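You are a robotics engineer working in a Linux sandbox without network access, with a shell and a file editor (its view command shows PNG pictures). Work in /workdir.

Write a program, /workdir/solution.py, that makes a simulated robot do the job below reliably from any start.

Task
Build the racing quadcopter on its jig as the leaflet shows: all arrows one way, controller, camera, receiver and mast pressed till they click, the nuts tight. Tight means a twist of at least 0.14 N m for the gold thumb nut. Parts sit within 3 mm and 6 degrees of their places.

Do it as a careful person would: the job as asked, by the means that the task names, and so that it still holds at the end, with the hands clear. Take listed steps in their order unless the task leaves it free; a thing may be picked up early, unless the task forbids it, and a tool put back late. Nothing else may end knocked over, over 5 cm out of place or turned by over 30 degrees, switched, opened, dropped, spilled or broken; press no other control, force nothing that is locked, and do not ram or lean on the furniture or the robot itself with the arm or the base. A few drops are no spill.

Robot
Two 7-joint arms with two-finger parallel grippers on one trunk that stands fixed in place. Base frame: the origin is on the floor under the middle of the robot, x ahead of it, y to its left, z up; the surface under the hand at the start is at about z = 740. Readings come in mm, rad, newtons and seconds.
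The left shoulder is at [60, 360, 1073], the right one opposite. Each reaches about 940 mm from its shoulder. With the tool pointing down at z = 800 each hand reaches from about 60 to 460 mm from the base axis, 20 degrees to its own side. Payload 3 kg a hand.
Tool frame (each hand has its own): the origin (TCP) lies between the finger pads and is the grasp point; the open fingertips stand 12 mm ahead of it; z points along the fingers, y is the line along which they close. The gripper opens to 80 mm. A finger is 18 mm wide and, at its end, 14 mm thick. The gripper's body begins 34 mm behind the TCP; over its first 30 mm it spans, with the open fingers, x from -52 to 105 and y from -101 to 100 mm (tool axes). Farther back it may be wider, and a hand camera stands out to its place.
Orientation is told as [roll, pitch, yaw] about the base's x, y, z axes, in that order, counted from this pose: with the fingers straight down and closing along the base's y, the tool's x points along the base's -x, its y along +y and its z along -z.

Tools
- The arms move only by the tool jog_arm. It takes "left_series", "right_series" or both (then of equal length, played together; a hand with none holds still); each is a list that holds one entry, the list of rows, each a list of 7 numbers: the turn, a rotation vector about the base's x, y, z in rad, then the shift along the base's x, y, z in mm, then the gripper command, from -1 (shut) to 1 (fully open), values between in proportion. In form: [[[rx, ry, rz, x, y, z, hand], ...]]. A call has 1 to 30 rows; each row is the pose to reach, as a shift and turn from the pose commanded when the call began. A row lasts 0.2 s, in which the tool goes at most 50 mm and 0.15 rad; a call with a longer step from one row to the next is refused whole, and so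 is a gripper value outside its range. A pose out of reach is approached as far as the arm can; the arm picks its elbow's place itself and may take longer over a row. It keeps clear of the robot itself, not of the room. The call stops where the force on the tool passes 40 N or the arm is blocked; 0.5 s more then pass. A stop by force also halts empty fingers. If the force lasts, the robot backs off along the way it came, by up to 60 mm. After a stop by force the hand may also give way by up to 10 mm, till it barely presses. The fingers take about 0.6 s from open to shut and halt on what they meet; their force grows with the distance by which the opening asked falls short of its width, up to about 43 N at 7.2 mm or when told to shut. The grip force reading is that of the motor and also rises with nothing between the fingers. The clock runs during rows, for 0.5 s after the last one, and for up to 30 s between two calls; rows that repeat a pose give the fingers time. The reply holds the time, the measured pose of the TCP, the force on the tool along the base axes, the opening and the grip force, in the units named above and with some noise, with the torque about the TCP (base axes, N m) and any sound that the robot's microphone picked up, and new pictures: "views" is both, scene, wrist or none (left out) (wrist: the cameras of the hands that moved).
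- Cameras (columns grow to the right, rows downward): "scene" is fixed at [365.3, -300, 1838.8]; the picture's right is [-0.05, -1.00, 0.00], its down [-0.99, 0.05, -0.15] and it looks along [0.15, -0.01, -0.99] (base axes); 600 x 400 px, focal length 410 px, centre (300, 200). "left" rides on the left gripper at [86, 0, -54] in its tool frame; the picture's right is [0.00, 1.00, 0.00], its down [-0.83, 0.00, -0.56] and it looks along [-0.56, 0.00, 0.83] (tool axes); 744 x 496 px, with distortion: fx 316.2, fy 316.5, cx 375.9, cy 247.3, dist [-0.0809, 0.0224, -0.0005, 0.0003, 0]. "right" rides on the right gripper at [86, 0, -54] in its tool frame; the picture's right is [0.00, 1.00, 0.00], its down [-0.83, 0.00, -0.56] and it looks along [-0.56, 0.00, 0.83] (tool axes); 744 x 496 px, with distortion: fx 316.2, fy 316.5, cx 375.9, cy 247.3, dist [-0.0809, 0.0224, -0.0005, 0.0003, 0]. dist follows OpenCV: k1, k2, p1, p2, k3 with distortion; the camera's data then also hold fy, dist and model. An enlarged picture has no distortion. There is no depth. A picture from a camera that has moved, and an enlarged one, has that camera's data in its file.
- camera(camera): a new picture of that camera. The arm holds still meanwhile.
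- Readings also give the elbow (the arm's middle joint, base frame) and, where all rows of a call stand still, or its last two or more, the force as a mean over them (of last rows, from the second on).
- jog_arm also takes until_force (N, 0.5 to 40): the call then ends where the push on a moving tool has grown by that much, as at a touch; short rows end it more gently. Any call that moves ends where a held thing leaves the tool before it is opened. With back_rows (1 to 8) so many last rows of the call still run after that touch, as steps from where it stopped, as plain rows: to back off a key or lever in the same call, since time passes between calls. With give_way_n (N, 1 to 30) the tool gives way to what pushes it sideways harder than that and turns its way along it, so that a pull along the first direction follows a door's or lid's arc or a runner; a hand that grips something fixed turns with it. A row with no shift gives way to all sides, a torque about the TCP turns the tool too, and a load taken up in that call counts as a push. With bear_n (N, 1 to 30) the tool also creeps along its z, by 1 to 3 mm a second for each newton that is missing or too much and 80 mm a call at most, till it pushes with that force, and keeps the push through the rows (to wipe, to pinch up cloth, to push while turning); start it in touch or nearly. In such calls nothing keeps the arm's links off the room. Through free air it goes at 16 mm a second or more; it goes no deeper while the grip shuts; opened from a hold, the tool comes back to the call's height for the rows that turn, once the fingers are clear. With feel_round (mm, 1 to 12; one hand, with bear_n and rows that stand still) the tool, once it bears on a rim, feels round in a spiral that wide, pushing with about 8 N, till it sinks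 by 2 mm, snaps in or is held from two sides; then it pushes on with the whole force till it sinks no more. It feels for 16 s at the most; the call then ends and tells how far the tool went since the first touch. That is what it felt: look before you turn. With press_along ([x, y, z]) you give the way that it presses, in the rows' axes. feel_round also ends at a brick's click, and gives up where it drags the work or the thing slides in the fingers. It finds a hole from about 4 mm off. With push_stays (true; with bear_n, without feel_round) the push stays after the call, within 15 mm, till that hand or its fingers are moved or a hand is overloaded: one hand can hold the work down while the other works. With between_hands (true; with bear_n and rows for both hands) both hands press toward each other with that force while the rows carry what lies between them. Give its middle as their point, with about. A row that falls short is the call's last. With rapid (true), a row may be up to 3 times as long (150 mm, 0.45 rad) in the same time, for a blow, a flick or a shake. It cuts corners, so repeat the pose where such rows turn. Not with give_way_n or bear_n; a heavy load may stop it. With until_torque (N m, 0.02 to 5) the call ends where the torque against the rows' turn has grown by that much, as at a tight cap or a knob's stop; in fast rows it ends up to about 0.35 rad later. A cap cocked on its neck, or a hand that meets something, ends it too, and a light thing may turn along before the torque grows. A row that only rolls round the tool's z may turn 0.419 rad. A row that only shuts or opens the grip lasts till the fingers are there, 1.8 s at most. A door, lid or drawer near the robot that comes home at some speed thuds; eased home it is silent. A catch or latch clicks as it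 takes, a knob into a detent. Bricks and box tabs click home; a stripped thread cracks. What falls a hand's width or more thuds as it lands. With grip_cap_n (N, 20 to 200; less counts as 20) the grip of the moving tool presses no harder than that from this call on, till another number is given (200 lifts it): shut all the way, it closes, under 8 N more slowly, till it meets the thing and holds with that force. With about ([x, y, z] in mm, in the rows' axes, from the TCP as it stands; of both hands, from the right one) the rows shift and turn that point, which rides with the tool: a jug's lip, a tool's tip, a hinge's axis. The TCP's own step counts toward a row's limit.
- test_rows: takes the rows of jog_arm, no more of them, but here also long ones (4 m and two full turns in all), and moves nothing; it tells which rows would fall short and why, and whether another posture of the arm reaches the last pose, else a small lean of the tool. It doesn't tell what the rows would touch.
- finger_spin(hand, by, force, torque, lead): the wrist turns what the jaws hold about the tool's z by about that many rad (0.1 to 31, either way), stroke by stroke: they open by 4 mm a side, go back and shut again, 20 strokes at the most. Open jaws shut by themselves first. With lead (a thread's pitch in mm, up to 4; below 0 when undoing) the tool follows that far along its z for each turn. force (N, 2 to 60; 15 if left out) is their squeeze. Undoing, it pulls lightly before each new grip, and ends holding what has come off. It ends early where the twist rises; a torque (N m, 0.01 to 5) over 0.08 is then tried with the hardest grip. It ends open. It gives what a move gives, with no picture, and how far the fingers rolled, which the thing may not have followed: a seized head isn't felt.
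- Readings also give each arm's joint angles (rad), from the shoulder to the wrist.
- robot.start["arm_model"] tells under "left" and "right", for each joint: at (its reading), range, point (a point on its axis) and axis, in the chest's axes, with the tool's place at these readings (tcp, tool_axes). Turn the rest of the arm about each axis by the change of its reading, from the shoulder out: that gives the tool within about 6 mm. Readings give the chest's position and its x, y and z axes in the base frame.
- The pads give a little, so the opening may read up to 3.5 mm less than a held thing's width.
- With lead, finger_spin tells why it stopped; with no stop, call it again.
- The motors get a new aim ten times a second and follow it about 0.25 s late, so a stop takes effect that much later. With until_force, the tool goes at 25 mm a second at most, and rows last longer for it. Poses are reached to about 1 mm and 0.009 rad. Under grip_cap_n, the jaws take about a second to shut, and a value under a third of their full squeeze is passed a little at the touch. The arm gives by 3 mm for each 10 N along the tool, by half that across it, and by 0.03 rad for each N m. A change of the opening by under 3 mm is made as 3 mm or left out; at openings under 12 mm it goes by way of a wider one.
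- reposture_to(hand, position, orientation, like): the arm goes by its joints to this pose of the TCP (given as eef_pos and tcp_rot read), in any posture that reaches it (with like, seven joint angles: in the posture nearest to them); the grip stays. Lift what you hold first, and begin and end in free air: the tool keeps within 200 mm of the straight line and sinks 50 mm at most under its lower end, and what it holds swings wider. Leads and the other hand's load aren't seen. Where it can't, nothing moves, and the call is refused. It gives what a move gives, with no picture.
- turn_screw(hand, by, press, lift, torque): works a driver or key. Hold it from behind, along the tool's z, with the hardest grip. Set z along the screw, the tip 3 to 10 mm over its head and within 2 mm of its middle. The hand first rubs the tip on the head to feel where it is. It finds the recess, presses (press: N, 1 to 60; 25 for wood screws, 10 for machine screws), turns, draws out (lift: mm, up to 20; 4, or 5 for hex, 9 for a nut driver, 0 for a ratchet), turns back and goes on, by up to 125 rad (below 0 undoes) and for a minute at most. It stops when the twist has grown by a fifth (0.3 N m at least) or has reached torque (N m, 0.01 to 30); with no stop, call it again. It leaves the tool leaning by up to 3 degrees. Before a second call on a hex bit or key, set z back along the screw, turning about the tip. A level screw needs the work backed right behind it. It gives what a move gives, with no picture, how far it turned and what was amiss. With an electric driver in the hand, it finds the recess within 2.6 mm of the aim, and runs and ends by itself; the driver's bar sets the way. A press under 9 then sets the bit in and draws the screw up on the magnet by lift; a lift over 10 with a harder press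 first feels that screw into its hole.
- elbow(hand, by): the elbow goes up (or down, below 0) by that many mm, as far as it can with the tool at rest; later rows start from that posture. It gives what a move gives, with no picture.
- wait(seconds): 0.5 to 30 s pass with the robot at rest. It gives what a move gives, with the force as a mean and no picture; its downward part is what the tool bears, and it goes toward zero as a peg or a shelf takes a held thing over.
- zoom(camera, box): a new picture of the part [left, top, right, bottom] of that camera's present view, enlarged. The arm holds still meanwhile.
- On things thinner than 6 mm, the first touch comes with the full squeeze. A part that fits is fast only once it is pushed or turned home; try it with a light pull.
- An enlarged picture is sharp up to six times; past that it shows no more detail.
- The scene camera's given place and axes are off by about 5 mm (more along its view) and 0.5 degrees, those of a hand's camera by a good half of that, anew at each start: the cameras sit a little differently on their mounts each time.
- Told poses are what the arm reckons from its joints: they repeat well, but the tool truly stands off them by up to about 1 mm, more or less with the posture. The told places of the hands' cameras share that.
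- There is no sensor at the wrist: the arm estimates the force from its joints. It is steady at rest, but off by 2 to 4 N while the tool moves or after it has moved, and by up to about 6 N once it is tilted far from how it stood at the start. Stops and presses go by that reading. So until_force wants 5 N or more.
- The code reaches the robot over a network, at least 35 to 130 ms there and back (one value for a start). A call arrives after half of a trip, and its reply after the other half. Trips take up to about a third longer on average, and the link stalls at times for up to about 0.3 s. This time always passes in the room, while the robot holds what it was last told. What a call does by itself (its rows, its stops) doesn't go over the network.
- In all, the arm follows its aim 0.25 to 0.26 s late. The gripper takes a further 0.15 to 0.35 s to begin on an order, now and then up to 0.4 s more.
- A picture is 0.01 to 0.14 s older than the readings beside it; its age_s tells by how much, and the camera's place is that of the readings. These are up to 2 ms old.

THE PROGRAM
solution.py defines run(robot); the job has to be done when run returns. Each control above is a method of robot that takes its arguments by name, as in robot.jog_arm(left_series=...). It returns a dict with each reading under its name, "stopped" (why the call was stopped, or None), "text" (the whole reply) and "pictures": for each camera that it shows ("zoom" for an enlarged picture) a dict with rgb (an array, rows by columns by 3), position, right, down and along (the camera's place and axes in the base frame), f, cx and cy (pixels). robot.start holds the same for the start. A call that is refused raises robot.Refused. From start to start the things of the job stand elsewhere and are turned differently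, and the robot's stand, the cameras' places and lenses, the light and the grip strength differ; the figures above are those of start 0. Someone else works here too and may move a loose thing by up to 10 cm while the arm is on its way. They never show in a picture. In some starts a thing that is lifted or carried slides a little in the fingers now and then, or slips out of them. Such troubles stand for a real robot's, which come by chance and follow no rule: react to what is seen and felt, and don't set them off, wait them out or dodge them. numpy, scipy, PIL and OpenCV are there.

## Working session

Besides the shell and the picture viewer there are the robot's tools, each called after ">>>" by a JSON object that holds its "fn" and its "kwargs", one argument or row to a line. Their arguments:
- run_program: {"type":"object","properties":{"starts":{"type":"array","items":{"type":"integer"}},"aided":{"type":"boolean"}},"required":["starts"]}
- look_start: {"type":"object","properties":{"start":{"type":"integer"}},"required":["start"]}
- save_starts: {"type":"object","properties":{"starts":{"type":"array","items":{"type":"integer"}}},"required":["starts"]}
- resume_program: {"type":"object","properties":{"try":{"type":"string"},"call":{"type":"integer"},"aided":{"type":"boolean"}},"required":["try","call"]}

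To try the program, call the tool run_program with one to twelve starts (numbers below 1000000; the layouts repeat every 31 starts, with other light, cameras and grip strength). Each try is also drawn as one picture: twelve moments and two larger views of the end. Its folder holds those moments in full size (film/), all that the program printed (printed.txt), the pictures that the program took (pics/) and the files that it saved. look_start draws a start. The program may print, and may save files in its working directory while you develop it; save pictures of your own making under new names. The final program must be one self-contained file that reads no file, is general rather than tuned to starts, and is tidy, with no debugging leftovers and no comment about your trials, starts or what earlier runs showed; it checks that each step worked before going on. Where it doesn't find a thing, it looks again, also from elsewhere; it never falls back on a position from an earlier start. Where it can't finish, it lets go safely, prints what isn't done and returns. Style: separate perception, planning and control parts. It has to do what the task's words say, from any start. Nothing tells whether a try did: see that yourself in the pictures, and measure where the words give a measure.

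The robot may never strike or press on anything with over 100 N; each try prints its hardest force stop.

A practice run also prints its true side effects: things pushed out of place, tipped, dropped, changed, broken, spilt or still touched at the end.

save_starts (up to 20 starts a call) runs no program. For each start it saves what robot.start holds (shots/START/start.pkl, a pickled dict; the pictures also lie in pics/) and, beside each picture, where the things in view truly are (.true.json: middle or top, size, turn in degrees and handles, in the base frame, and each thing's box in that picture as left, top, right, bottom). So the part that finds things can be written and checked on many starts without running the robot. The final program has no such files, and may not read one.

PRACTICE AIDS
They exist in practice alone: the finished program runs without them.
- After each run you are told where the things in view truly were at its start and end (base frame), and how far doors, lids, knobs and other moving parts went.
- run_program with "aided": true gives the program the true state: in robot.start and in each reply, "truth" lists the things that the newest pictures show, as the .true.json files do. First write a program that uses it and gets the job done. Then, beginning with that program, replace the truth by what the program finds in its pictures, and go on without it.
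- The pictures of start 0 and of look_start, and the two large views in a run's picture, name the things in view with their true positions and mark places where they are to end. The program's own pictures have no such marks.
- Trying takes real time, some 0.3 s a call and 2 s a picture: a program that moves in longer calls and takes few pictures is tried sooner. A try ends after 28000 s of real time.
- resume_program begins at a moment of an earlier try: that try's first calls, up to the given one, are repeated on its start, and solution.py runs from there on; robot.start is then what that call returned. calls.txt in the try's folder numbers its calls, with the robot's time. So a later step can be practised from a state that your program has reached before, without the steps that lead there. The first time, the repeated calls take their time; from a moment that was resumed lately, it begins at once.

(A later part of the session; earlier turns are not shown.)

>>> {"fn": "run_program", "kwargs": {
  "starts": [272,273,274,275,276,277,278,279,280,281,282,283]
}}

```text
start 272: the program ran to its end; ended at 1604 s after 822 calls; force stops 0; side effects: none; picture: runs/040_start272/film.png
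truly, at the start (base frame, mm): bottom plate middle [864.0, 155.0, 769.0], turned 180.0 degrees; orange motor arm middle [840.0, -187.0, 757.0], turned 97.0 degrees; orange motor arm middle [565.0, -529.0, 757.0], turned 161.0 degrees; white motor arm middle [415.0, -263.0, 757.0], turned 5.0 degrees; white motor arm middle [724.0, -421.0, 757.0], turned -81.0 degrees; grey deck plate middle [605.0, 68.0, 766.0], turned -90.0 degrees; blue power board middle [828.0, -404.0, 744.0], turned -19.0 degrees; purple standoff middle [510.0, 133.0, 755.0], turned -66.0 degrees; purple standoff middle [503.0, -116.0, 755.0], turned 13.0 degrees; purple standoff middle [685.0, 244.0, 755.0], turned 174.0 degrees; purple standoff middle [799.0, -18.0, 755.0], turned 122.0 degrees; top plate middle [707.0, 46.0, 761.0], turned -67.0 degrees; red flight controller middle [464.0, -391.0, 745.0], turned 82.0 degrees; yellow nose camera middle [929.0, -491.0, 749.0], turned 24.0 degrees; green tail receiver middle [788.0, -469.0, 748.0], turned 37.0 degrees; white compass mast middle [872.0, 78.0, 762.0], turned 70.0 degrees
truly, at the end (base frame, mm): bottom plate middle [700.0, -172.0, 784.0], turned -90.0 degrees; orange motor arm middle [647.0, -242.0, 778.0], turned -134.0 degrees; orange motor arm middle [754.0, -241.0, 778.0], turned -45.0 degrees; white motor arm middle [646.0, -98.0, 778.0], turned 135.0 degrees; white motor arm middle [754.0, -98.0, 778.0], turned 45.0 degrees; grey deck plate middle [700.0, -172.0, 777.0], turned -90.0 degrees; blue power board middle [700.0, -166.0, 774.0], turned -89.0 degrees; purple standoff middle [678.0, -130.0, 784.0], turned 113.0 degrees; purple standoff middle [679.0, -210.0, 784.0], turned 127.0 degrees; top plate middle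 [701.0, -173.0, 805.0], turned -90.0 degrees; red flight controller middle [700.0, -170.0, 784.0], turned -90.0 degrees; yellow nose camera middle [700.0, -235.0, 781.0], turned -90.0 degrees; green tail receiver middle [700.0, -103.0, 777.0], turned -90.0 degrees; white compass mast middle [701.0, -170.0, 824.0], turned 73.0 degrees; gold thumb nut middle [722.0, -210.0, 808.0], turned -172.0 degrees; gold thumb nut middle [678.0, -210.0, 808.0], turned 4.0 degrees

start 273: the program ran to its end; ended at 261 s after 175 calls; force stops 0; side effects: none; picture: runs/040_start273/film.png
truly, at the start (base frame, mm): bottom plate middle [846.0, 239.0, 766.0], turned 82.0 degrees; orange motor arm middle [450.0, -192.0, 757.0], turned 148.0 degrees; orange motor arm middle [443.0, -330.0, 757.0], turned 14.0 degrees; white motor arm middle [734.0, -398.0, 757.0], turned -178.0 degrees; white motor arm middle [904.0, -450.0, 757.0], turned -142.0 degrees; grey deck plate middle [755.0, 95.0, 766.0], turned -89.0 degrees; blue power board middle [639.0, -319.0, 744.0], turned -139.0 degrees; purple standoff middle [482.0, 269.0, 755.0], turned 180.0 degrees; purple standoff middle [448.0, 161.0, 755.0], turned -108.0 degrees; purple standoff middle [622.0, -142.0, 761.0], turned -88.0 degrees; purple standoff middle [684.0, -162.0, 761.0], turned 58.0 degrees; top plate middle [563.0, 178.0, 761.0], turned -113.0 degrees; red flight controller middle [619.0, -403.0, 745.0], turned 111.0 degrees; yellow nose camera middle [549.0, -318.0, 749.0], turned -137.0 degrees; green tail receiver middle [560.0, -505.0, 748.0], turned -37.0 degrees; white compass mast middle [753.0, 252.0, 762.0], turned 91.0 degrees
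truly, at the end (base frame, mm): bottom plate middle [300.0, 368.0, 766.0], turned -26.0 degrees; orange motor arm middle [450.0, -192.0, 757.0], turned 148.0 degrees; orange motor arm middle [443.0, -330.0, 757.0], turned 14.0 degrees; white motor arm middle [734.0, -398.0, 757.0], turned -178.0 degrees; white motor arm middle [395.0, 81.0, 757.0], turned -174.0 degrees; grey deck plate middle [755.0, 95.0, 766.0], turned -89.0 degrees; blue power board middle [639.0, -319.0, 744.0], turned -139.0 degrees; purple standoff middle [482.0, 269.0, 755.0], turned 180.0 degrees; purple standoff middle [448.0, 161.0, 755.0], turned -108.0 degrees; purple standoff middle [474.0, 5.0, 755.0], turned -88.0 degrees; purple standoff middle [408.0, -15.0, 755.0], turned 58.0 degrees; top plate middle [563.0, 178.0, 761.0], turned -113.0 degrees; red flight controller middle [619.0, -403.0, 745.0], turned 111.0 degrees; yellow nose camera middle [549.0, -318.0, 749.0], turned -137.0 degrees; green tail receiver middle [346.0, -73.0, 748.0], turned -68.0 degrees; white compass mast middle [753.0, 252.0, 762.0], turned 91.0 degrees
Stopped: the bottom plate cannot be reached. Not fitted: bottom plate, orange arm, orange arm, white arm, white arm, deck plate, power board, controller, receiver, camera, standoff, standoff, standoff, standoff, top plate, nut, nut, nut, nut, mast.

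start 274: the program ran to its end; ended at 1629 s after 847 calls; force stops 0; side effects: none; picture: runs/040_start274/film.png
truly, at the start (base frame, mm): bottom plate middle [848.0, 252.0, 766.0], turned -98.0 degrees; orange motor arm middle [626.0, -339.0, 757.0], turned -101.0 degrees; orange motor arm middle [404.0, -291.0, 757.0], turned -24.0 degrees; white motor arm middle [450.0, -152.0, 757.0], turned 152.0 degrees; white motor arm middle [783.0, -194.0, 757.0], turned 95.0 degrees; grey deck plate middle [514.0, 16.0, 759.0], turned -139.0 degrees; blue power board middle [823.0, -427.0, 744.0], turned -156.0 degrees; purple standoff middle [375.0, 198.0, 755.0], turned -28.0 degrees; purple standoff middle [759.0, 245.0, 755.0], turned -56.0 degrees; purple standoff middle [518.0, 223.0, 761.0], turned -161.0 degrees; purple standoff middle [764.0, 16.0, 755.0], turned -119.0 degrees; top plate middle [659.0, 113.0, 761.0], turned -92.0 degrees; red flight controller middle [476.0, -401.0, 745.0], turned 123.0 degrees; yellow nose camera middle [671.0, -501.0, 749.0], turned 46.0 degrees; green tail receiver middle [723.0, -303.0, 748.0], turned 29.0 degrees; white compass mast middle [685.0, 281.0, 762.0], turned 34.0 degrees
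truly, at the end (base frame, mm): bottom plate middle [650.0, -122.0, 784.0], turned -90.0 degrees; orange motor arm middle [705.0, -191.0, 778.0], turned -44.0 degrees; orange motor arm middle [597.0, -192.0, 778.0], turned -134.0 degrees; white motor arm middle [704.0, -47.0, 778.0], turned 45.0 degrees; white motor arm middle [596.0, -48.0, 778.0], turned 135.0 degrees; grey deck plate middle [650.0, -122.0, 777.0], turned -90.0 degrees; blue power board middle [650.0, -115.0, 774.0], turned -90.0 degrees; purple standoff middle [628.0, -80.0, 784.0], turned 7.0 degrees; purple standoff middle [672.0, -79.0, 784.0], turned -19.0 degrees; purple standoff middle [629.0, -160.0, 784.0], turned -159.0 degrees; purple standoff middle [673.0, -160.0, 784.0], turned -83.0 degrees; top plate middle [650.0, -122.0, 805.0], turned -90.0 degrees; red flight controller middle [650.0, -120.0, 784.0], turned -90.0 degrees; yellow nose camera middle [651.0, -185.0, 781.0], turned -90.0 degrees; green tail receiver middle [650.0, -52.0, 777.0], turned -90.0 degrees; white compass mast middle [650.0, -120.0, 824.0], turned 36.0 degrees

start 275: the program ran to its end; ended at 1769 s after 930 calls; force stops 2, the hardest at 40 N; side effects: none; picture: runs/040_start275/film.png
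truly, at the start (base frame, mm): bottom plate middle [624.0, 41.0, 779.0], turned -171.0 degrees; orange motor arm middle [426.0, -328.0, 757.0], turned -41.0 degrees; orange motor arm middle [449.0, -440.0, 757.0], turned 13.0 degrees; white motor arm middle [604.0, -442.0, 757.0], turned -174.0 degrees; white motor arm middle [737.0, -432.0, 757.0], turned -110.0 degrees; grey deck plate middle [488.0, -147.0, 755.0], turned 26.0 degrees; blue power board middle [868.0, -535.0, 744.0], turned 33.0 degrees; purple standoff middle [788.0, 202.0, 755.0], turned 3.0 degrees; purple standoff middle [499.0, -43.0, 755.0], turned 145.0 degrees; purple standoff middle [642.0, 234.0, 755.0], turned -163.0 degrees; purple standoff middle [839.0, 193.0, 755.0], turned 112.0 degrees; top plate middle [471.0, 80.0, 746.0], turned 93.0 degrees; red flight controller middle [579.0, -346.0, 745.0], turned 169.0 degrees; yellow nose camera middle [466.0, -543.0, 749.0], turned -122.0 degrees; green tail receiver middle [587.0, -502.0, 748.0], turned 123.0 degrees; white compass mast middle [856.0, 81.0, 762.0], turned -79.0 degrees
truly, at the end (base frame, mm): bottom plate middle [650.0, -172.0, 784.0], turned -90.0 degrees; orange motor arm middle [705.0, -241.0, 778.0], turned -44.0 degrees; orange motor arm middle [597.0, -242.0, 778.0], turned -134.0 degrees; white motor arm middle [596.0, -98.0, 778.0], turned 135.0 degrees; white motor arm middle [704.0, -98.0, 778.0], turned 45.0 degrees; grey deck plate middle [650.0, -172.0, 777.0], turned -90.0 degrees; blue power board middle [650.0, -165.0, 774.0], turned -89.0 degrees; purple standoff middle [629.0, -210.0, 784.0], turned 106.0 degrees; purple standoff middle [628.0, -130.0, 784.0], turned -138.0 degrees; purple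 standoff middle [672.0, -129.0, 784.0], turned 159.0 degrees; top plate middle [650.0, -172.0, 805.0], turned -90.0 degrees; red flight controller middle [650.0, -170.0, 784.0], turned -90.0 degrees; yellow nose camera middle [651.0, -235.0, 781.0], turned -90.0 degrees; green tail receiver middle [650.0, -102.0, 777.0], turned -90.0 degrees; white compass mast middle [650.0, -170.0, 824.0], turned -81.0 degrees; gold thumb nut middle [672.0, -210.0, 808.0], turned 69.0 degrees

start 276: the program ran to its end; ended at 1645 s after 872 calls; force stops 0; side effects: none; picture: runs/040_start276/film.png
truly, at the start (base frame, mm): bottom plate middle [745.0, 117.0, 781.0], turned -90.0 degrees; orange motor arm middle [645.0, -350.0, 757.0], turned -90.0 degrees; orange motor arm middle [474.0, -167.0, 757.0], turned -32.0 degrees; white motor arm middle [589.0, -374.0, 757.0], turned -94.0 degrees; white motor arm middle [733.0, -346.0, 757.0], turned -90.0 degrees; grey deck plate middle [504.0, 238.0, 761.0], turned -144.0 degrees; blue power board middle [845.0, -474.0, 744.0], turned 167.0 degrees; purple standoff middle [469.0, -98.0, 755.0], turned 5.0 degrees; purple standoff middle [404.0, 57.0, 755.0], turned -35.0 degrees; purple standoff middle [716.0, -103.0, 761.0], turned -101.0 degrees; purple standoff middle [778.0, -83.0, 755.0], turned -100.0 degrees; top plate middle [650.0, 118.0, 761.0], turned -90.0 degrees; red flight controller middle [396.0, -275.0, 745.0], turned -24.0 degrees; yellow nose camera middle [392.0, -476.0, 749.0], turned -161.0 degrees; green tail receiver middle [486.0, -398.0, 748.0], turned -145.0 degrees; white compass mast middle [847.0, 220.0, 762.0], turned -177.0 degrees
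truly, at the end (base frame, mm): bottom plate middle [650.0, -123.0, 784.0], turned -90.0 degrees; orange motor arm middle [704.0, -192.0, 778.0], turned -44.0 degrees; orange motor arm middle [597.0, -192.0, 778.0], turned -135.0 degrees; white motor arm middle [596.0, -48.0, 778.0], turned 135.0 degrees; white motor arm middle [704.0, -48.0, 778.0], turned 45.0 degrees; grey deck plate middle [650.0, -122.0, 777.0], turned -90.0 degrees; blue power board middle [650.0, -115.0, 774.0], turned -90.0 degrees; purple standoff middle [629.0, -160.0, 784.0], turned 34.0 degrees; purple standoff middle [628.0, -80.0, 784.0], turned 5.0 degrees; purple standoff middle [672.0, -80.0, 784.0], turned -146.0 degrees; purple standoff middle [673.0, -160.0, 784.0], turned -36.0 degrees; top plate middle [650.0, -122.0, 805.0], turned -90.0 degrees; red flight controller middle [650.0, -120.0, 784.0], turned -90.0 degrees; green tail receiver middle [650.0, -53.0, 777.0], turned -90.0 degrees; white compass mast middle [650.0, -120.0, 824.0], turned 178.0 degrees; gold thumb nut middle [672.0, -160.0, 808.0], turned 107.0 degrees

start 277: the program ran to its end; ended at 1645 s after 880 calls; force stops 0; side effects: none; picture: runs/040_start277/film.png
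truly, at the start (base frame, mm): bottom plate middle [688.0, 160.0, 776.0], turned 164.0 degrees; orange motor arm middle [429.0, -143.0, 757.0], turned 17.0 degrees; orange motor arm middle [405.0, -241.0, 757.0], turned 24.0 degrees; white motor arm middle [630.0, -386.0, 757.0], turned -91.0 degrees; white motor arm middle [750.0, -340.0, 757.0], turned -91.0 degrees; grey deck plate middle [462.0, 29.0, 751.0], turned -57.0 degrees; blue power board middle [713.0, -475.0, 744.0], turned -16.0 degrees; purple standoff middle [888.0, 138.0, 755.0], turned 174.0 degrees; purple standoff middle [462.0, -82.0, 755.0], turned -58.0 degrees; purple standoff middle [847.0, 133.0, 755.0], turned -29.0 degrees; purple standoff middle [690.0, -88.0, 761.0], turned -144.0 degrees; top plate middle [343.0, 239.0, 749.0], turned 5.0 degrees; red flight controller middle [504.0, -339.0, 745.0], turned 146.0 degrees; yellow nose camera middle [543.0, -276.0, 749.0], turned 26.0 degrees; green tail receiver middle [649.0, -281.0, 748.0], turned -144.0 degrees; white compass mast middle [692.0, 242.0, 762.0], turned -104.0 degrees
truly, at the end (base frame, mm): bottom plate middle [650.0, -122.0, 784.0], turned -90.0 degrees; orange motor arm middle [597.0, -192.0, 778.0], turned -134.0 degrees; orange motor arm middle [704.0, -191.0, 778.0], turned -45.0 degrees; white motor arm middle [596.0, -48.0, 778.0], turned 135.0 degrees; white motor arm middle [704.0, -48.0, 778.0], turned 45.0 degrees; grey deck plate middle [650.0, -122.0, 777.0], turned -90.0 degrees; blue power board middle [650.0, -115.0, 774.0], turned -90.0 degrees; purple standoff middle [629.0, -80.0, 784.0], turned 58.0 degrees; purple standoff middle [672.0, -79.0, 784.0], turned 18.0 degrees; purple standoff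 middle [629.0, -160.0, 784.0], turned -106.0 degrees; top plate middle [651.0, -122.0, 805.0], turned -90.0 degrees; red flight controller middle [650.0, -119.0, 784.0], turned -90.0 degrees; green tail receiver middle [650.0, -52.0, 777.0], turned -90.0 degrees; white compass mast middle [651.0, -120.0, 824.0], turned -98.0 degrees; gold thumb nut middle [672.0, -160.0, 808.0], turned -118.0 degrees; gold thumb nut middle [672.0, -80.0, 808.0], turned 127.0 degrees

start 278: the program ran to its end; ended at 1633 s after 858 calls; force stops 0; side effects: none; picture: runs/040_start278/film.png
truly, at the start (base frame, mm): bottom plate middle [671.0, 251.0, 775.0], turned -1.0 degrees; orange motor arm middle [652.0, -341.0, 757.0], turned -86.0 degrees; orange motor arm middle [445.0, -275.0, 757.0], turned 95.0 degrees; white motor arm middle [544.0, -322.0, 757.0], turned -65.0 degrees; white motor arm middle [722.0, -330.0, 757.0], turned -85.0 degrees; grey deck plate middle [452.0, -80.0, 751.0], turned 127.0 degrees; blue power board middle [655.0, -460.0, 744.0], turned 20.0 degrees; purple standoff middle [822.0, 154.0, 755.0], turned 109.0 degrees; purple standoff middle [908.0, 145.0, 755.0], turned -2.0 degrees; purple standoff middle [596.0, -24.0, 761.0], turned 144.0 degrees; purple standoff middle [459.0, 37.0, 755.0], turned -176.0 degrees; top plate middle [614.0, 112.0, 758.0], turned -172.0 degrees; red flight controller middle [556.0, -440.0, 745.0], turned 64.0 degrees; yellow nose camera middle [366.0, -354.0, 749.0], turned 48.0 degrees; green tail receiver middle [449.0, -469.0, 748.0], turned -28.0 degrees; white compass mast middle [798.0, 210.0, 762.0], turned 63.0 degrees
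truly, at the end (base frame, mm): bottom plate middle [650.0, -122.0, 784.0], turned -90.0 degrees; orange motor arm middle [704.0, -192.0, 778.0], turned -45.0 degrees; orange motor arm middle [596.0, -192.0, 778.0], turned -135.0 degrees; white motor arm middle [596.0, -48.0, 778.0], turned 135.0 degrees; white motor arm middle [704.0, -48.0, 778.0], turned 45.0 degrees; grey deck plate middle [650.0, -122.0, 777.0], turned -90.0 degrees; blue power board middle [650.0, -115.0, 774.0], turned -89.0 degrees; purple standoff middle [672.0, -80.0, 784.0], turned 157.0 degrees; purple standoff middle [673.0, -160.0, 784.0], turned -41.0 degrees; purple standoff middle [628.0, -80.0, 784.0], turned 52.0 degrees; purple standoff middle [628.0, -160.0, 784.0], turned -143.0 degrees; top plate middle [651.0, -122.0, 805.0], turned -90.0 degrees; red flight controller middle [650.0, -120.0, 784.0], turned -90.0 degrees; green tail receiver middle [650.0, -52.0, 777.0], turned -90.0 degrees; white compass mast middle [651.0, -120.0, 824.0], turned 60.0 degrees; gold thumb nut middle [672.0, -160.0, 808.0], turned -121.0 degrees

start 279: the program ran to its end; ended at 1629 s after 853 calls; force stops 0; side effects: none; picture: runs/040_start279/film.png
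truly, at the start (base frame, mm): bottom plate middle [865.0, 10.0, 773.0], turned 122.0 degrees; orange motor arm middle [596.0, -559.0, 757.0], turned -65.0 degrees; orange motor arm middle [382.0, -407.0, 757.0], turned -124.0 degrees; white motor arm middle [409.0, -530.0, 757.0], turned -24.0 degrees; white motor arm middle [699.0, -591.0, 757.0], turned -85.0 degrees; grey deck plate middle [447.0, -219.0, 751.0], turned -172.0 degrees; blue power board middle [828.0, -591.0, 744.0], turned 133.0 degrees; purple standoff middle [801.0, -192.0, 755.0], turned -158.0 degrees; purple standoff middle [438.0, -151.0, 755.0], turned -21.0 degrees; purple standoff middle [500.0, 17.0, 755.0], turned 179.0 degrees; top plate middle [466.0, -50.0, 755.0], turned 0.0 degrees; red flight controller middle [480.0, -612.0, 745.0], turned -83.0 degrees; yellow nose camera middle [644.0, -673.0, 749.0], turned 120.0 degrees; green tail receiver middle [514.0, -682.0, 748.0], turned 31.0 degrees; white compass mast middle [706.0, 87.0, 762.0], turned 77.0 degrees; gold thumb nut middle [698.0, -472.0, 746.0], turned -7.0 degrees
truly, at the end (base frame, mm): bottom plate middle [650.0, -323.0, 784.0], turned -90.0 degrees; orange motor arm middle [704.0, -392.0, 778.0], turned -45.0 degrees; orange motor arm middle [597.0, -392.0, 778.0], turned -135.0 degrees; white motor arm middle [596.0, -248.0, 778.0], turned 135.0 degrees; white motor arm middle [704.0, -248.0, 778.0], turned 45.0 degrees; grey deck plate middle [650.0, -322.0, 777.0], turned -90.0 degrees; blue power board middle [651.0, -315.0, 774.0], turned -90.0 degrees; purple standoff middle [628.0, -359.0, 784.0], turned 176.0 degrees; purple standoff middle [629.0, -280.0, 784.0], turned 13.0 degrees; purple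 standoff middle [672.0, -280.0, 784.0], turned 117.0 degrees; top plate middle [650.0, -322.0, 805.0], turned -90.0 degrees; red flight controller middle [651.0, -320.0, 784.0], turned -90.0 degrees; yellow nose camera middle [650.0, -385.0, 781.0], turned -90.0 degrees; green tail receiver middle [650.0, -252.0, 777.0], turned -90.0 degrees; white compass mast middle [650.0, -320.0, 824.0], turned -63.0 degrees; gold thumb nut middle [672.0, -360.0, 808.0], turned 61.0 degrees

start 280: the program ran to its end; ended at 1613 s after 815 calls; force stops 0; side effects: none; picture: runs/040_start280/film.png
truly, at the start (base frame, mm): bottom plate middle [825.0, 179.0, 770.0], turned 144.0 degrees; orange motor arm middle [359.0, -214.0, 757.0], turned -55.0 degrees; orange motor arm middle [464.0, -323.0, 757.0], turned -80.0 degrees; white motor arm middle [561.0, -378.0, 757.0], turned -90.0 degrees; white motor arm middle [661.0, -405.0, 757.0], turned 32.0 degrees; grey deck plate middle [578.0, -121.0, 757.0], turned 81.0 degrees; blue power board middle [401.0, -439.0, 744.0], turned -81.0 degrees; purple standoff middle [664.0, -33.0, 761.0], turned -117.0 degrees; purple standoff middle [599.0, 277.0, 755.0], turned -172.0 degrees; purple standoff middle [466.0, -28.0, 755.0], turned -2.0 degrees; purple standoff middle [773.0, 25.0, 755.0], turned 172.0 degrees; top plate middle [435.0, 260.0, 746.0], turned 129.0 degrees; red flight controller middle [796.0, -397.0, 745.0], turned -171.0 degrees; yellow nose camera middle [652.0, -489.0, 749.0], turned -28.0 degrees; green tail receiver middle [761.0, -289.0, 748.0], turned 29.0 degrees; white compass mast middle [703.0, 280.0, 762.0], turned 96.0 degrees
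truly, at the end (base frame, mm): bottom plate middle [650.0, -122.0, 784.0], turned -90.0 degrees; orange motor arm middle [597.0, -192.0, 778.0], turned -133.0 degrees; orange motor arm middle [704.0, -191.0, 778.0], turned -44.0 degrees; white motor arm middle [704.0, -47.0, 778.0], turned 45.0 degrees; white motor arm middle [595.0, -48.0, 778.0], turned 135.0 degrees; grey deck plate middle [650.0, -122.0, 777.0], turned -90.0 degrees; blue power board middle [651.0, -115.0, 774.0], turned -90.0 degrees; purple standoff middle [672.0, -79.0, 784.0], turned 172.0 degrees; purple standoff middle [628.0, -79.0, 784.0], turned 104.0 degrees; purple standoff middle [628.0, -160.0, 784.0], turned -158.0 degrees; top plate middle [650.0, -122.0, 805.0], turned -90.0 degrees; red flight controller middle [651.0, -120.0, 784.0], turned -90.0 degrees; green tail receiver middle [650.0, -52.0, 777.0], turned -89.0 degrees; white compass mast middle [650.0, -119.0, 824.0], turned 103.0 degrees; gold thumb nut middle [672.0, -160.0, 808.0], turned -96.0 degrees; gold thumb nut middle [628.0, -80.0, 808.0], turned -109.0 degrees

start 281: the program ran to its end; ended at 1649 s after 869 calls; force stops 0; side effects: none; picture: runs/040_start281/film.png
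truly, at the start (base frame, mm): bottom plate middle [745.0, 18.0, 781.0], turned -90.0 degrees; orange motor arm middle [426.0, -169.0, 757.0], turned -72.0 degrees; orange motor arm middle [496.0, -457.0, 757.0], turned 94.0 degrees; white motor arm middle [555.0, -448.0, 757.0], turned -91.0 degrees; white motor arm middle [745.0, -483.0, 757.0], turned -87.0 degrees; grey deck plate middle [516.0, 82.0, 759.0], turned -180.0 degrees; blue power board middle [916.0, -490.0, 744.0], turned -67.0 degrees; purple standoff middle [747.0, 143.0, 755.0], turned 77.0 degrees; purple standoff middle [351.0, -177.0, 755.0], turned 100.0 degrees; purple standoff middle [489.0, -33.0, 755.0], turned -43.0 degrees; purple standoff middle [676.0, -82.0, 755.0], turned 86.0 degrees; top plate middle [650.0, 18.0, 761.0], turned -90.0 degrees; red flight controller middle [637.0, -459.0, 745.0], turned 106.0 degrees; yellow nose camera middle [673.0, -564.0, 749.0], turned 10.0 degrees; green tail receiver middle [351.0, -344.0, 748.0], turned 111.0 degrees; white compass mast middle [848.0, 129.0, 762.0], turned -22.0 degrees
truly, at the end (base frame, mm): bottom plate middle [650.0, -222.0, 784.0], turned -90.0 degrees; orange motor arm middle [705.0, -291.0, 778.0], turned -44.0 degrees; orange motor arm middle [597.0, -292.0, 778.0], turned -134.0 degrees; white motor arm middle [704.0, -148.0, 778.0], turned 45.0 degrees; white motor arm middle [596.0, -147.0, 778.0], turned 135.0 degrees; grey deck plate middle [650.0, -222.0, 777.0], turned -90.0 degrees; blue power board middle [650.0, -215.0, 774.0], turned -90.0 degrees; purple standoff middle [629.0, -180.0, 784.0], turned 56.0 degrees; purple standoff middle [628.0, -260.0, 784.0], turned -10.0 degrees; purple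 standoff middle [672.0, -260.0, 784.0], turned 67.0 degrees; top plate middle [650.0, -222.0, 805.0], turned -90.0 degrees; red flight controller middle [650.0, -220.0, 784.0], turned -90.0 degrees; yellow nose camera middle [650.0, -285.0, 781.0], turned -90.0 degrees; green tail receiver middle [650.0, -152.0, 777.0], turned -89.0 degrees; white compass mast middle [650.0, -220.0, 824.0], turned -62.0 degrees; gold thumb nut middle [628.0, -260.0, 808.0], turned -85.0 degrees

start 282: the program ran to its end; ended at 1617 s after 844 calls; force stops 0; side effects: none; picture: runs/040_start282/film.png
truly, at the start (base frame, mm): bottom plate middle [740.0, 97.0, 781.0], turned -99.0 degrees; orange motor arm middle [719.0, -382.0, 757.0], turned 82.0 degrees; orange motor arm middle [594.0, -390.0, 757.0], turned -66.0 degrees; white motor arm middle [726.0, -267.0, 757.0], turned -173.0 degrees; white motor arm middle [430.0, -363.0, 757.0], turned 49.0 degrees; grey deck plate middle [430.0, 96.0, 751.0], turned 107.0 degrees; blue power board middle [461.0, -477.0, 744.0], turned 71.0 degrees; purple standoff middle [505.0, -41.0, 755.0], turned -50.0 degrees; purple standoff middle [842.0, 271.0, 755.0], turned -135.0 degrees; purple standoff middle [713.0, -167.0, 761.0], turned 45.0 degrees; purple standoff middle [430.0, 287.0, 755.0], turned -129.0 degrees; top plate middle [466.0, -153.0, 749.0], turned -172.0 degrees; red flight controller middle [822.0, -391.0, 745.0], turned 92.0 degrees; yellow nose camera middle [415.0, -244.0, 749.0], turned -47.0 degrees; green tail receiver middle [717.0, -483.0, 748.0], turned 168.0 degrees; white compass mast middle [784.0, 241.0, 762.0], turned -154.0 degrees
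truly, at the end (base frame, mm): bottom plate middle [650.0, -123.0, 784.0], turned -90.0 degrees; orange motor arm middle [597.0, -193.0, 778.0], turned -133.0 degrees; orange motor arm middle [704.0, -192.0, 778.0], turned -45.0 degrees; white motor arm middle [596.0, -48.0, 778.0], turned 135.0 degrees; white motor arm middle [704.0, -48.0, 778.0], turned 45.0 degrees; grey deck plate middle [650.0, -122.0, 777.0], turned -90.0 degrees; blue power board middle [650.0, -116.0, 774.0], turned -90.0 degrees; purple standoff middle [628.0, -160.0, 784.0], turned -7.0 degrees; purple standoff middle [672.0, -80.0, 784.0], turned -95.0 degrees; purple standoff middle [629.0, -80.0, 784.0], turned 174.0 degrees; top plate middle [650.0, -122.0, 805.0], turned -90.0 degrees; red flight controller middle [650.0, -120.0, 784.0], turned -90.0 degrees; green tail receiver middle [650.0, -53.0, 777.0], turned -90.0 degrees; white compass mast middle [650.0, -120.0, 824.0], turned -150.0 degrees; gold thumb nut middle [672.0, -160.0, 808.0], turned 95.0 degrees; gold thumb nut middle [628.0, -160.0, 808.0], turned -101.0 degrees

start 283: the program ran to its end; ended at 1620 s after 863 calls; force stops 0; side effects: none; picture: runs/040_start283/film.png
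truly, at the start (base frame, mm): bottom plate middle [478.0, -3.0, 766.0], turned -88.0 degrees; orange motor arm middle [651.0, -376.0, 757.0], turned -89.0 degrees; orange motor arm middle [361.0, -248.0, 757.0], turned -45.0 degrees; white motor arm middle [839.0, -435.0, 757.0], turned -87.0 degrees; white motor arm middle [742.0, -364.0, 757.0], turned -60.0 degrees; grey deck plate middle [515.0, 199.0, 761.0], turned -166.0 degrees; blue power board middle [370.0, -402.0, 744.0], turned -13.0 degrees; purple standoff middle [673.0, 287.0, 755.0], turned -105.0 degrees; purple standoff middle [832.0, 199.0, 755.0], turned 99.0 degrees; purple standoff middle [781.0, 208.0, 755.0], turned 43.0 degrees; purple standoff middle [616.0, -141.0, 761.0], turned -114.0 degrees; top plate middle [669.0, 60.0, 760.0], turned 83.0 degrees; red flight controller middle [588.0, -332.0, 745.0], turned -179.0 degrees; yellow nose camera middle [436.0, -503.0, 749.0], turned 149.0 degrees; green tail receiver middle [483.0, -438.0, 748.0], turned -106.0 degrees; white compass mast middle [737.0, 268.0, 762.0], turned -112.0 degrees
truly, at the end (base frame, mm): bottom plate middle [650.0, -122.0, 784.0], turned -90.0 degrees; orange motor arm middle [705.0, -191.0, 778.0], turned -44.0 degrees; orange motor arm middle [597.0, -193.0, 778.0], turned -133.0 degrees; white motor arm middle [595.0, -48.0, 778.0], turned 135.0 degrees; white motor arm middle [704.0, -47.0, 778.0], turned 45.0 degrees; grey deck plate middle [650.0, -122.0, 777.0], turned -90.0 degrees; blue power board middle [650.0, -115.0, 774.0], turned -89.0 degrees; purple standoff middle [628.0, -80.0, 784.0], turned -154.0 degrees; purple standoff middle [672.0, -80.0, 784.0], turned 148.0 degrees; purple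 standoff middle [629.0, -160.0, 784.0], turned -27.0 degrees; top plate middle [651.0, -122.0, 805.0], turned -90.0 degrees; red flight controller middle [650.0, -120.0, 784.0], turned -90.0 degrees; green tail receiver middle [650.0, -52.0, 777.0], turned -89.0 degrees; white compass mast middle [651.0, -120.0, 824.0], turned -103.0 degrees; gold thumb nut middle [628.0, -160.0, 808.0], turned 114.0 degrees; gold thumb nut middle [672.0, -159.0, 808.0], turned 171.0 degrees
```

View /workdir/runs/040_start273/film.png

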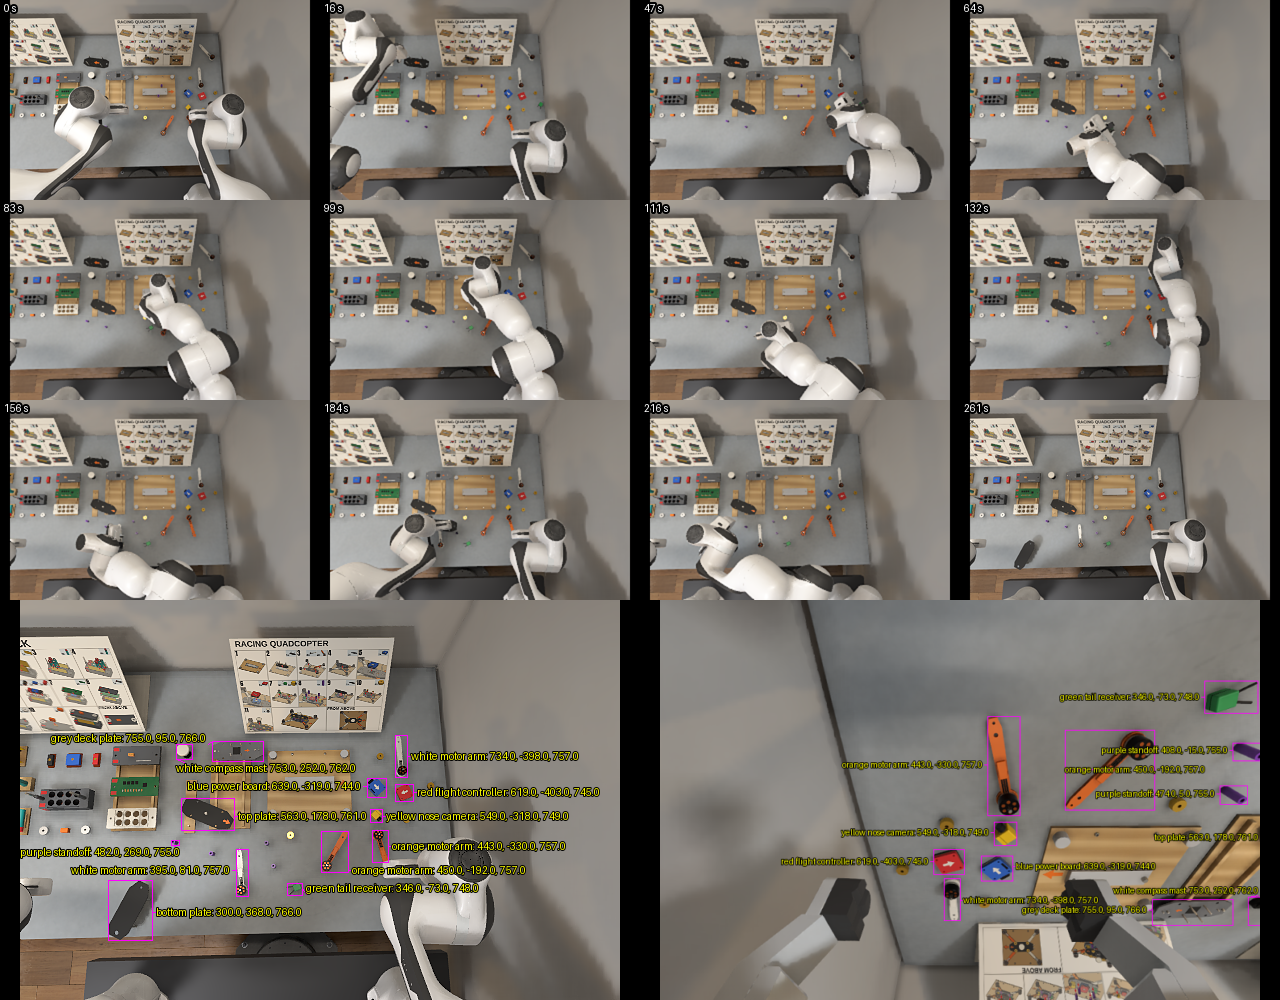

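```bash
cd /workdir; tail -42 runs/040_start273/calls.txt | cut -c1-220; ls runs/040_start273/pics | tail -12; cat tmp/pm.py
```

```text
134 178.0 s reposture_to
135 180.2 s reposture_to
136 181.6 s reposture_to
137 181.7 s zoom
138 184.4 s reposture_to
139 186.3 s reposture_to
140 188.2 s reposture_to
141 188.3 s zoom
142 189.7 s jog_arm
143 191.0 s jog_arm
144 192.2 s jog_arm
145 193.4 s jog_arm
146 194.2 s jog_arm
147 196.2 s jog_arm
148 198.1 s reposture_to
149 200.5 s reposture_to
150 203.4 s reposture_to
151 204.9 s jog_arm
152 205.1 s zoom
153 206.3 s reposture_to
154 207.3 s jog_arm
155 208.4 s jog_arm
156 210.2 s jog_arm
157 211.1 s jog_arm
158 212.8 s jog_arm
159 214.0 s jog_arm
160 214.8 s jog_arm
161 214.9 s zoom
162 216.2 s reposture_to
163 217.4 s reposture_to
164 218.8 s jog_arm
165 221.5 s reposture_to
166 223.7 s reposture_to
167 224.5 s jog_arm
168 224.6 s camera
169 226.2 s reposture_to
170 226.9 s jog_arm
171 227.1 s camera
172 228.2 s reposture_to
173 229.0 s jog_arm
174 229.1 s camera
175 261.4 s reposture_to
167_zoom.json
167_zoom.png
180_zoom.json
180_zoom.png
189_zoom.json
189_zoom.png
197_left.json
197_left.png
200_left.json
200_left.png
204_left.json
204_left.png
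import sys,cv2,numpy as np,glob
run=sys.argv[1]; ims=[]
for n in sys.argv[2:]:
    f=glob.glob(f'/workdir/runs/{run}/pics/{int(n):03d}_*.png')[0]
    im=cv2.resize(cv2.imread(f),(620,413)); cv2.putText(im,n,(5,22),0,0.8,(0,255,255),2); ims.append(im)
while len(ims)%3: ims.append(np.zeros_like(ims[0]))
cv2.imwrite('/workdir/tmp/o.png',np.vstack([np.hstack(ims[i:i+3]) for i in range(0,len(ims),3)]))
```

```bash
cd /workdir; ls runs/040_start273/pics | grep png | tail -10; python3 tmp/pm.py 040_start273 162 167 180 189 197 200; ls runs/040_start273/film
```

```text
137_zoom.png
149_zoom.png
158_zoom.png
162_zoom.png
167_zoom.png
180_zoom.png
189_zoom.png
197_left.png
200_left.png
204_left.png
00_0s.png
01_16s.png
02_47s.png
03_64s.png
04_83s.png
05_99s.png
06_111s.png
07_132s.png
08_156s.png
09_184s.png
10_216s.png
11_261s.png
```

```bash
cd /workdir; python3 tmp/pm.py 040_start273 149 158 162 167 180 189 197 200 204
```

```text
(no output)
```

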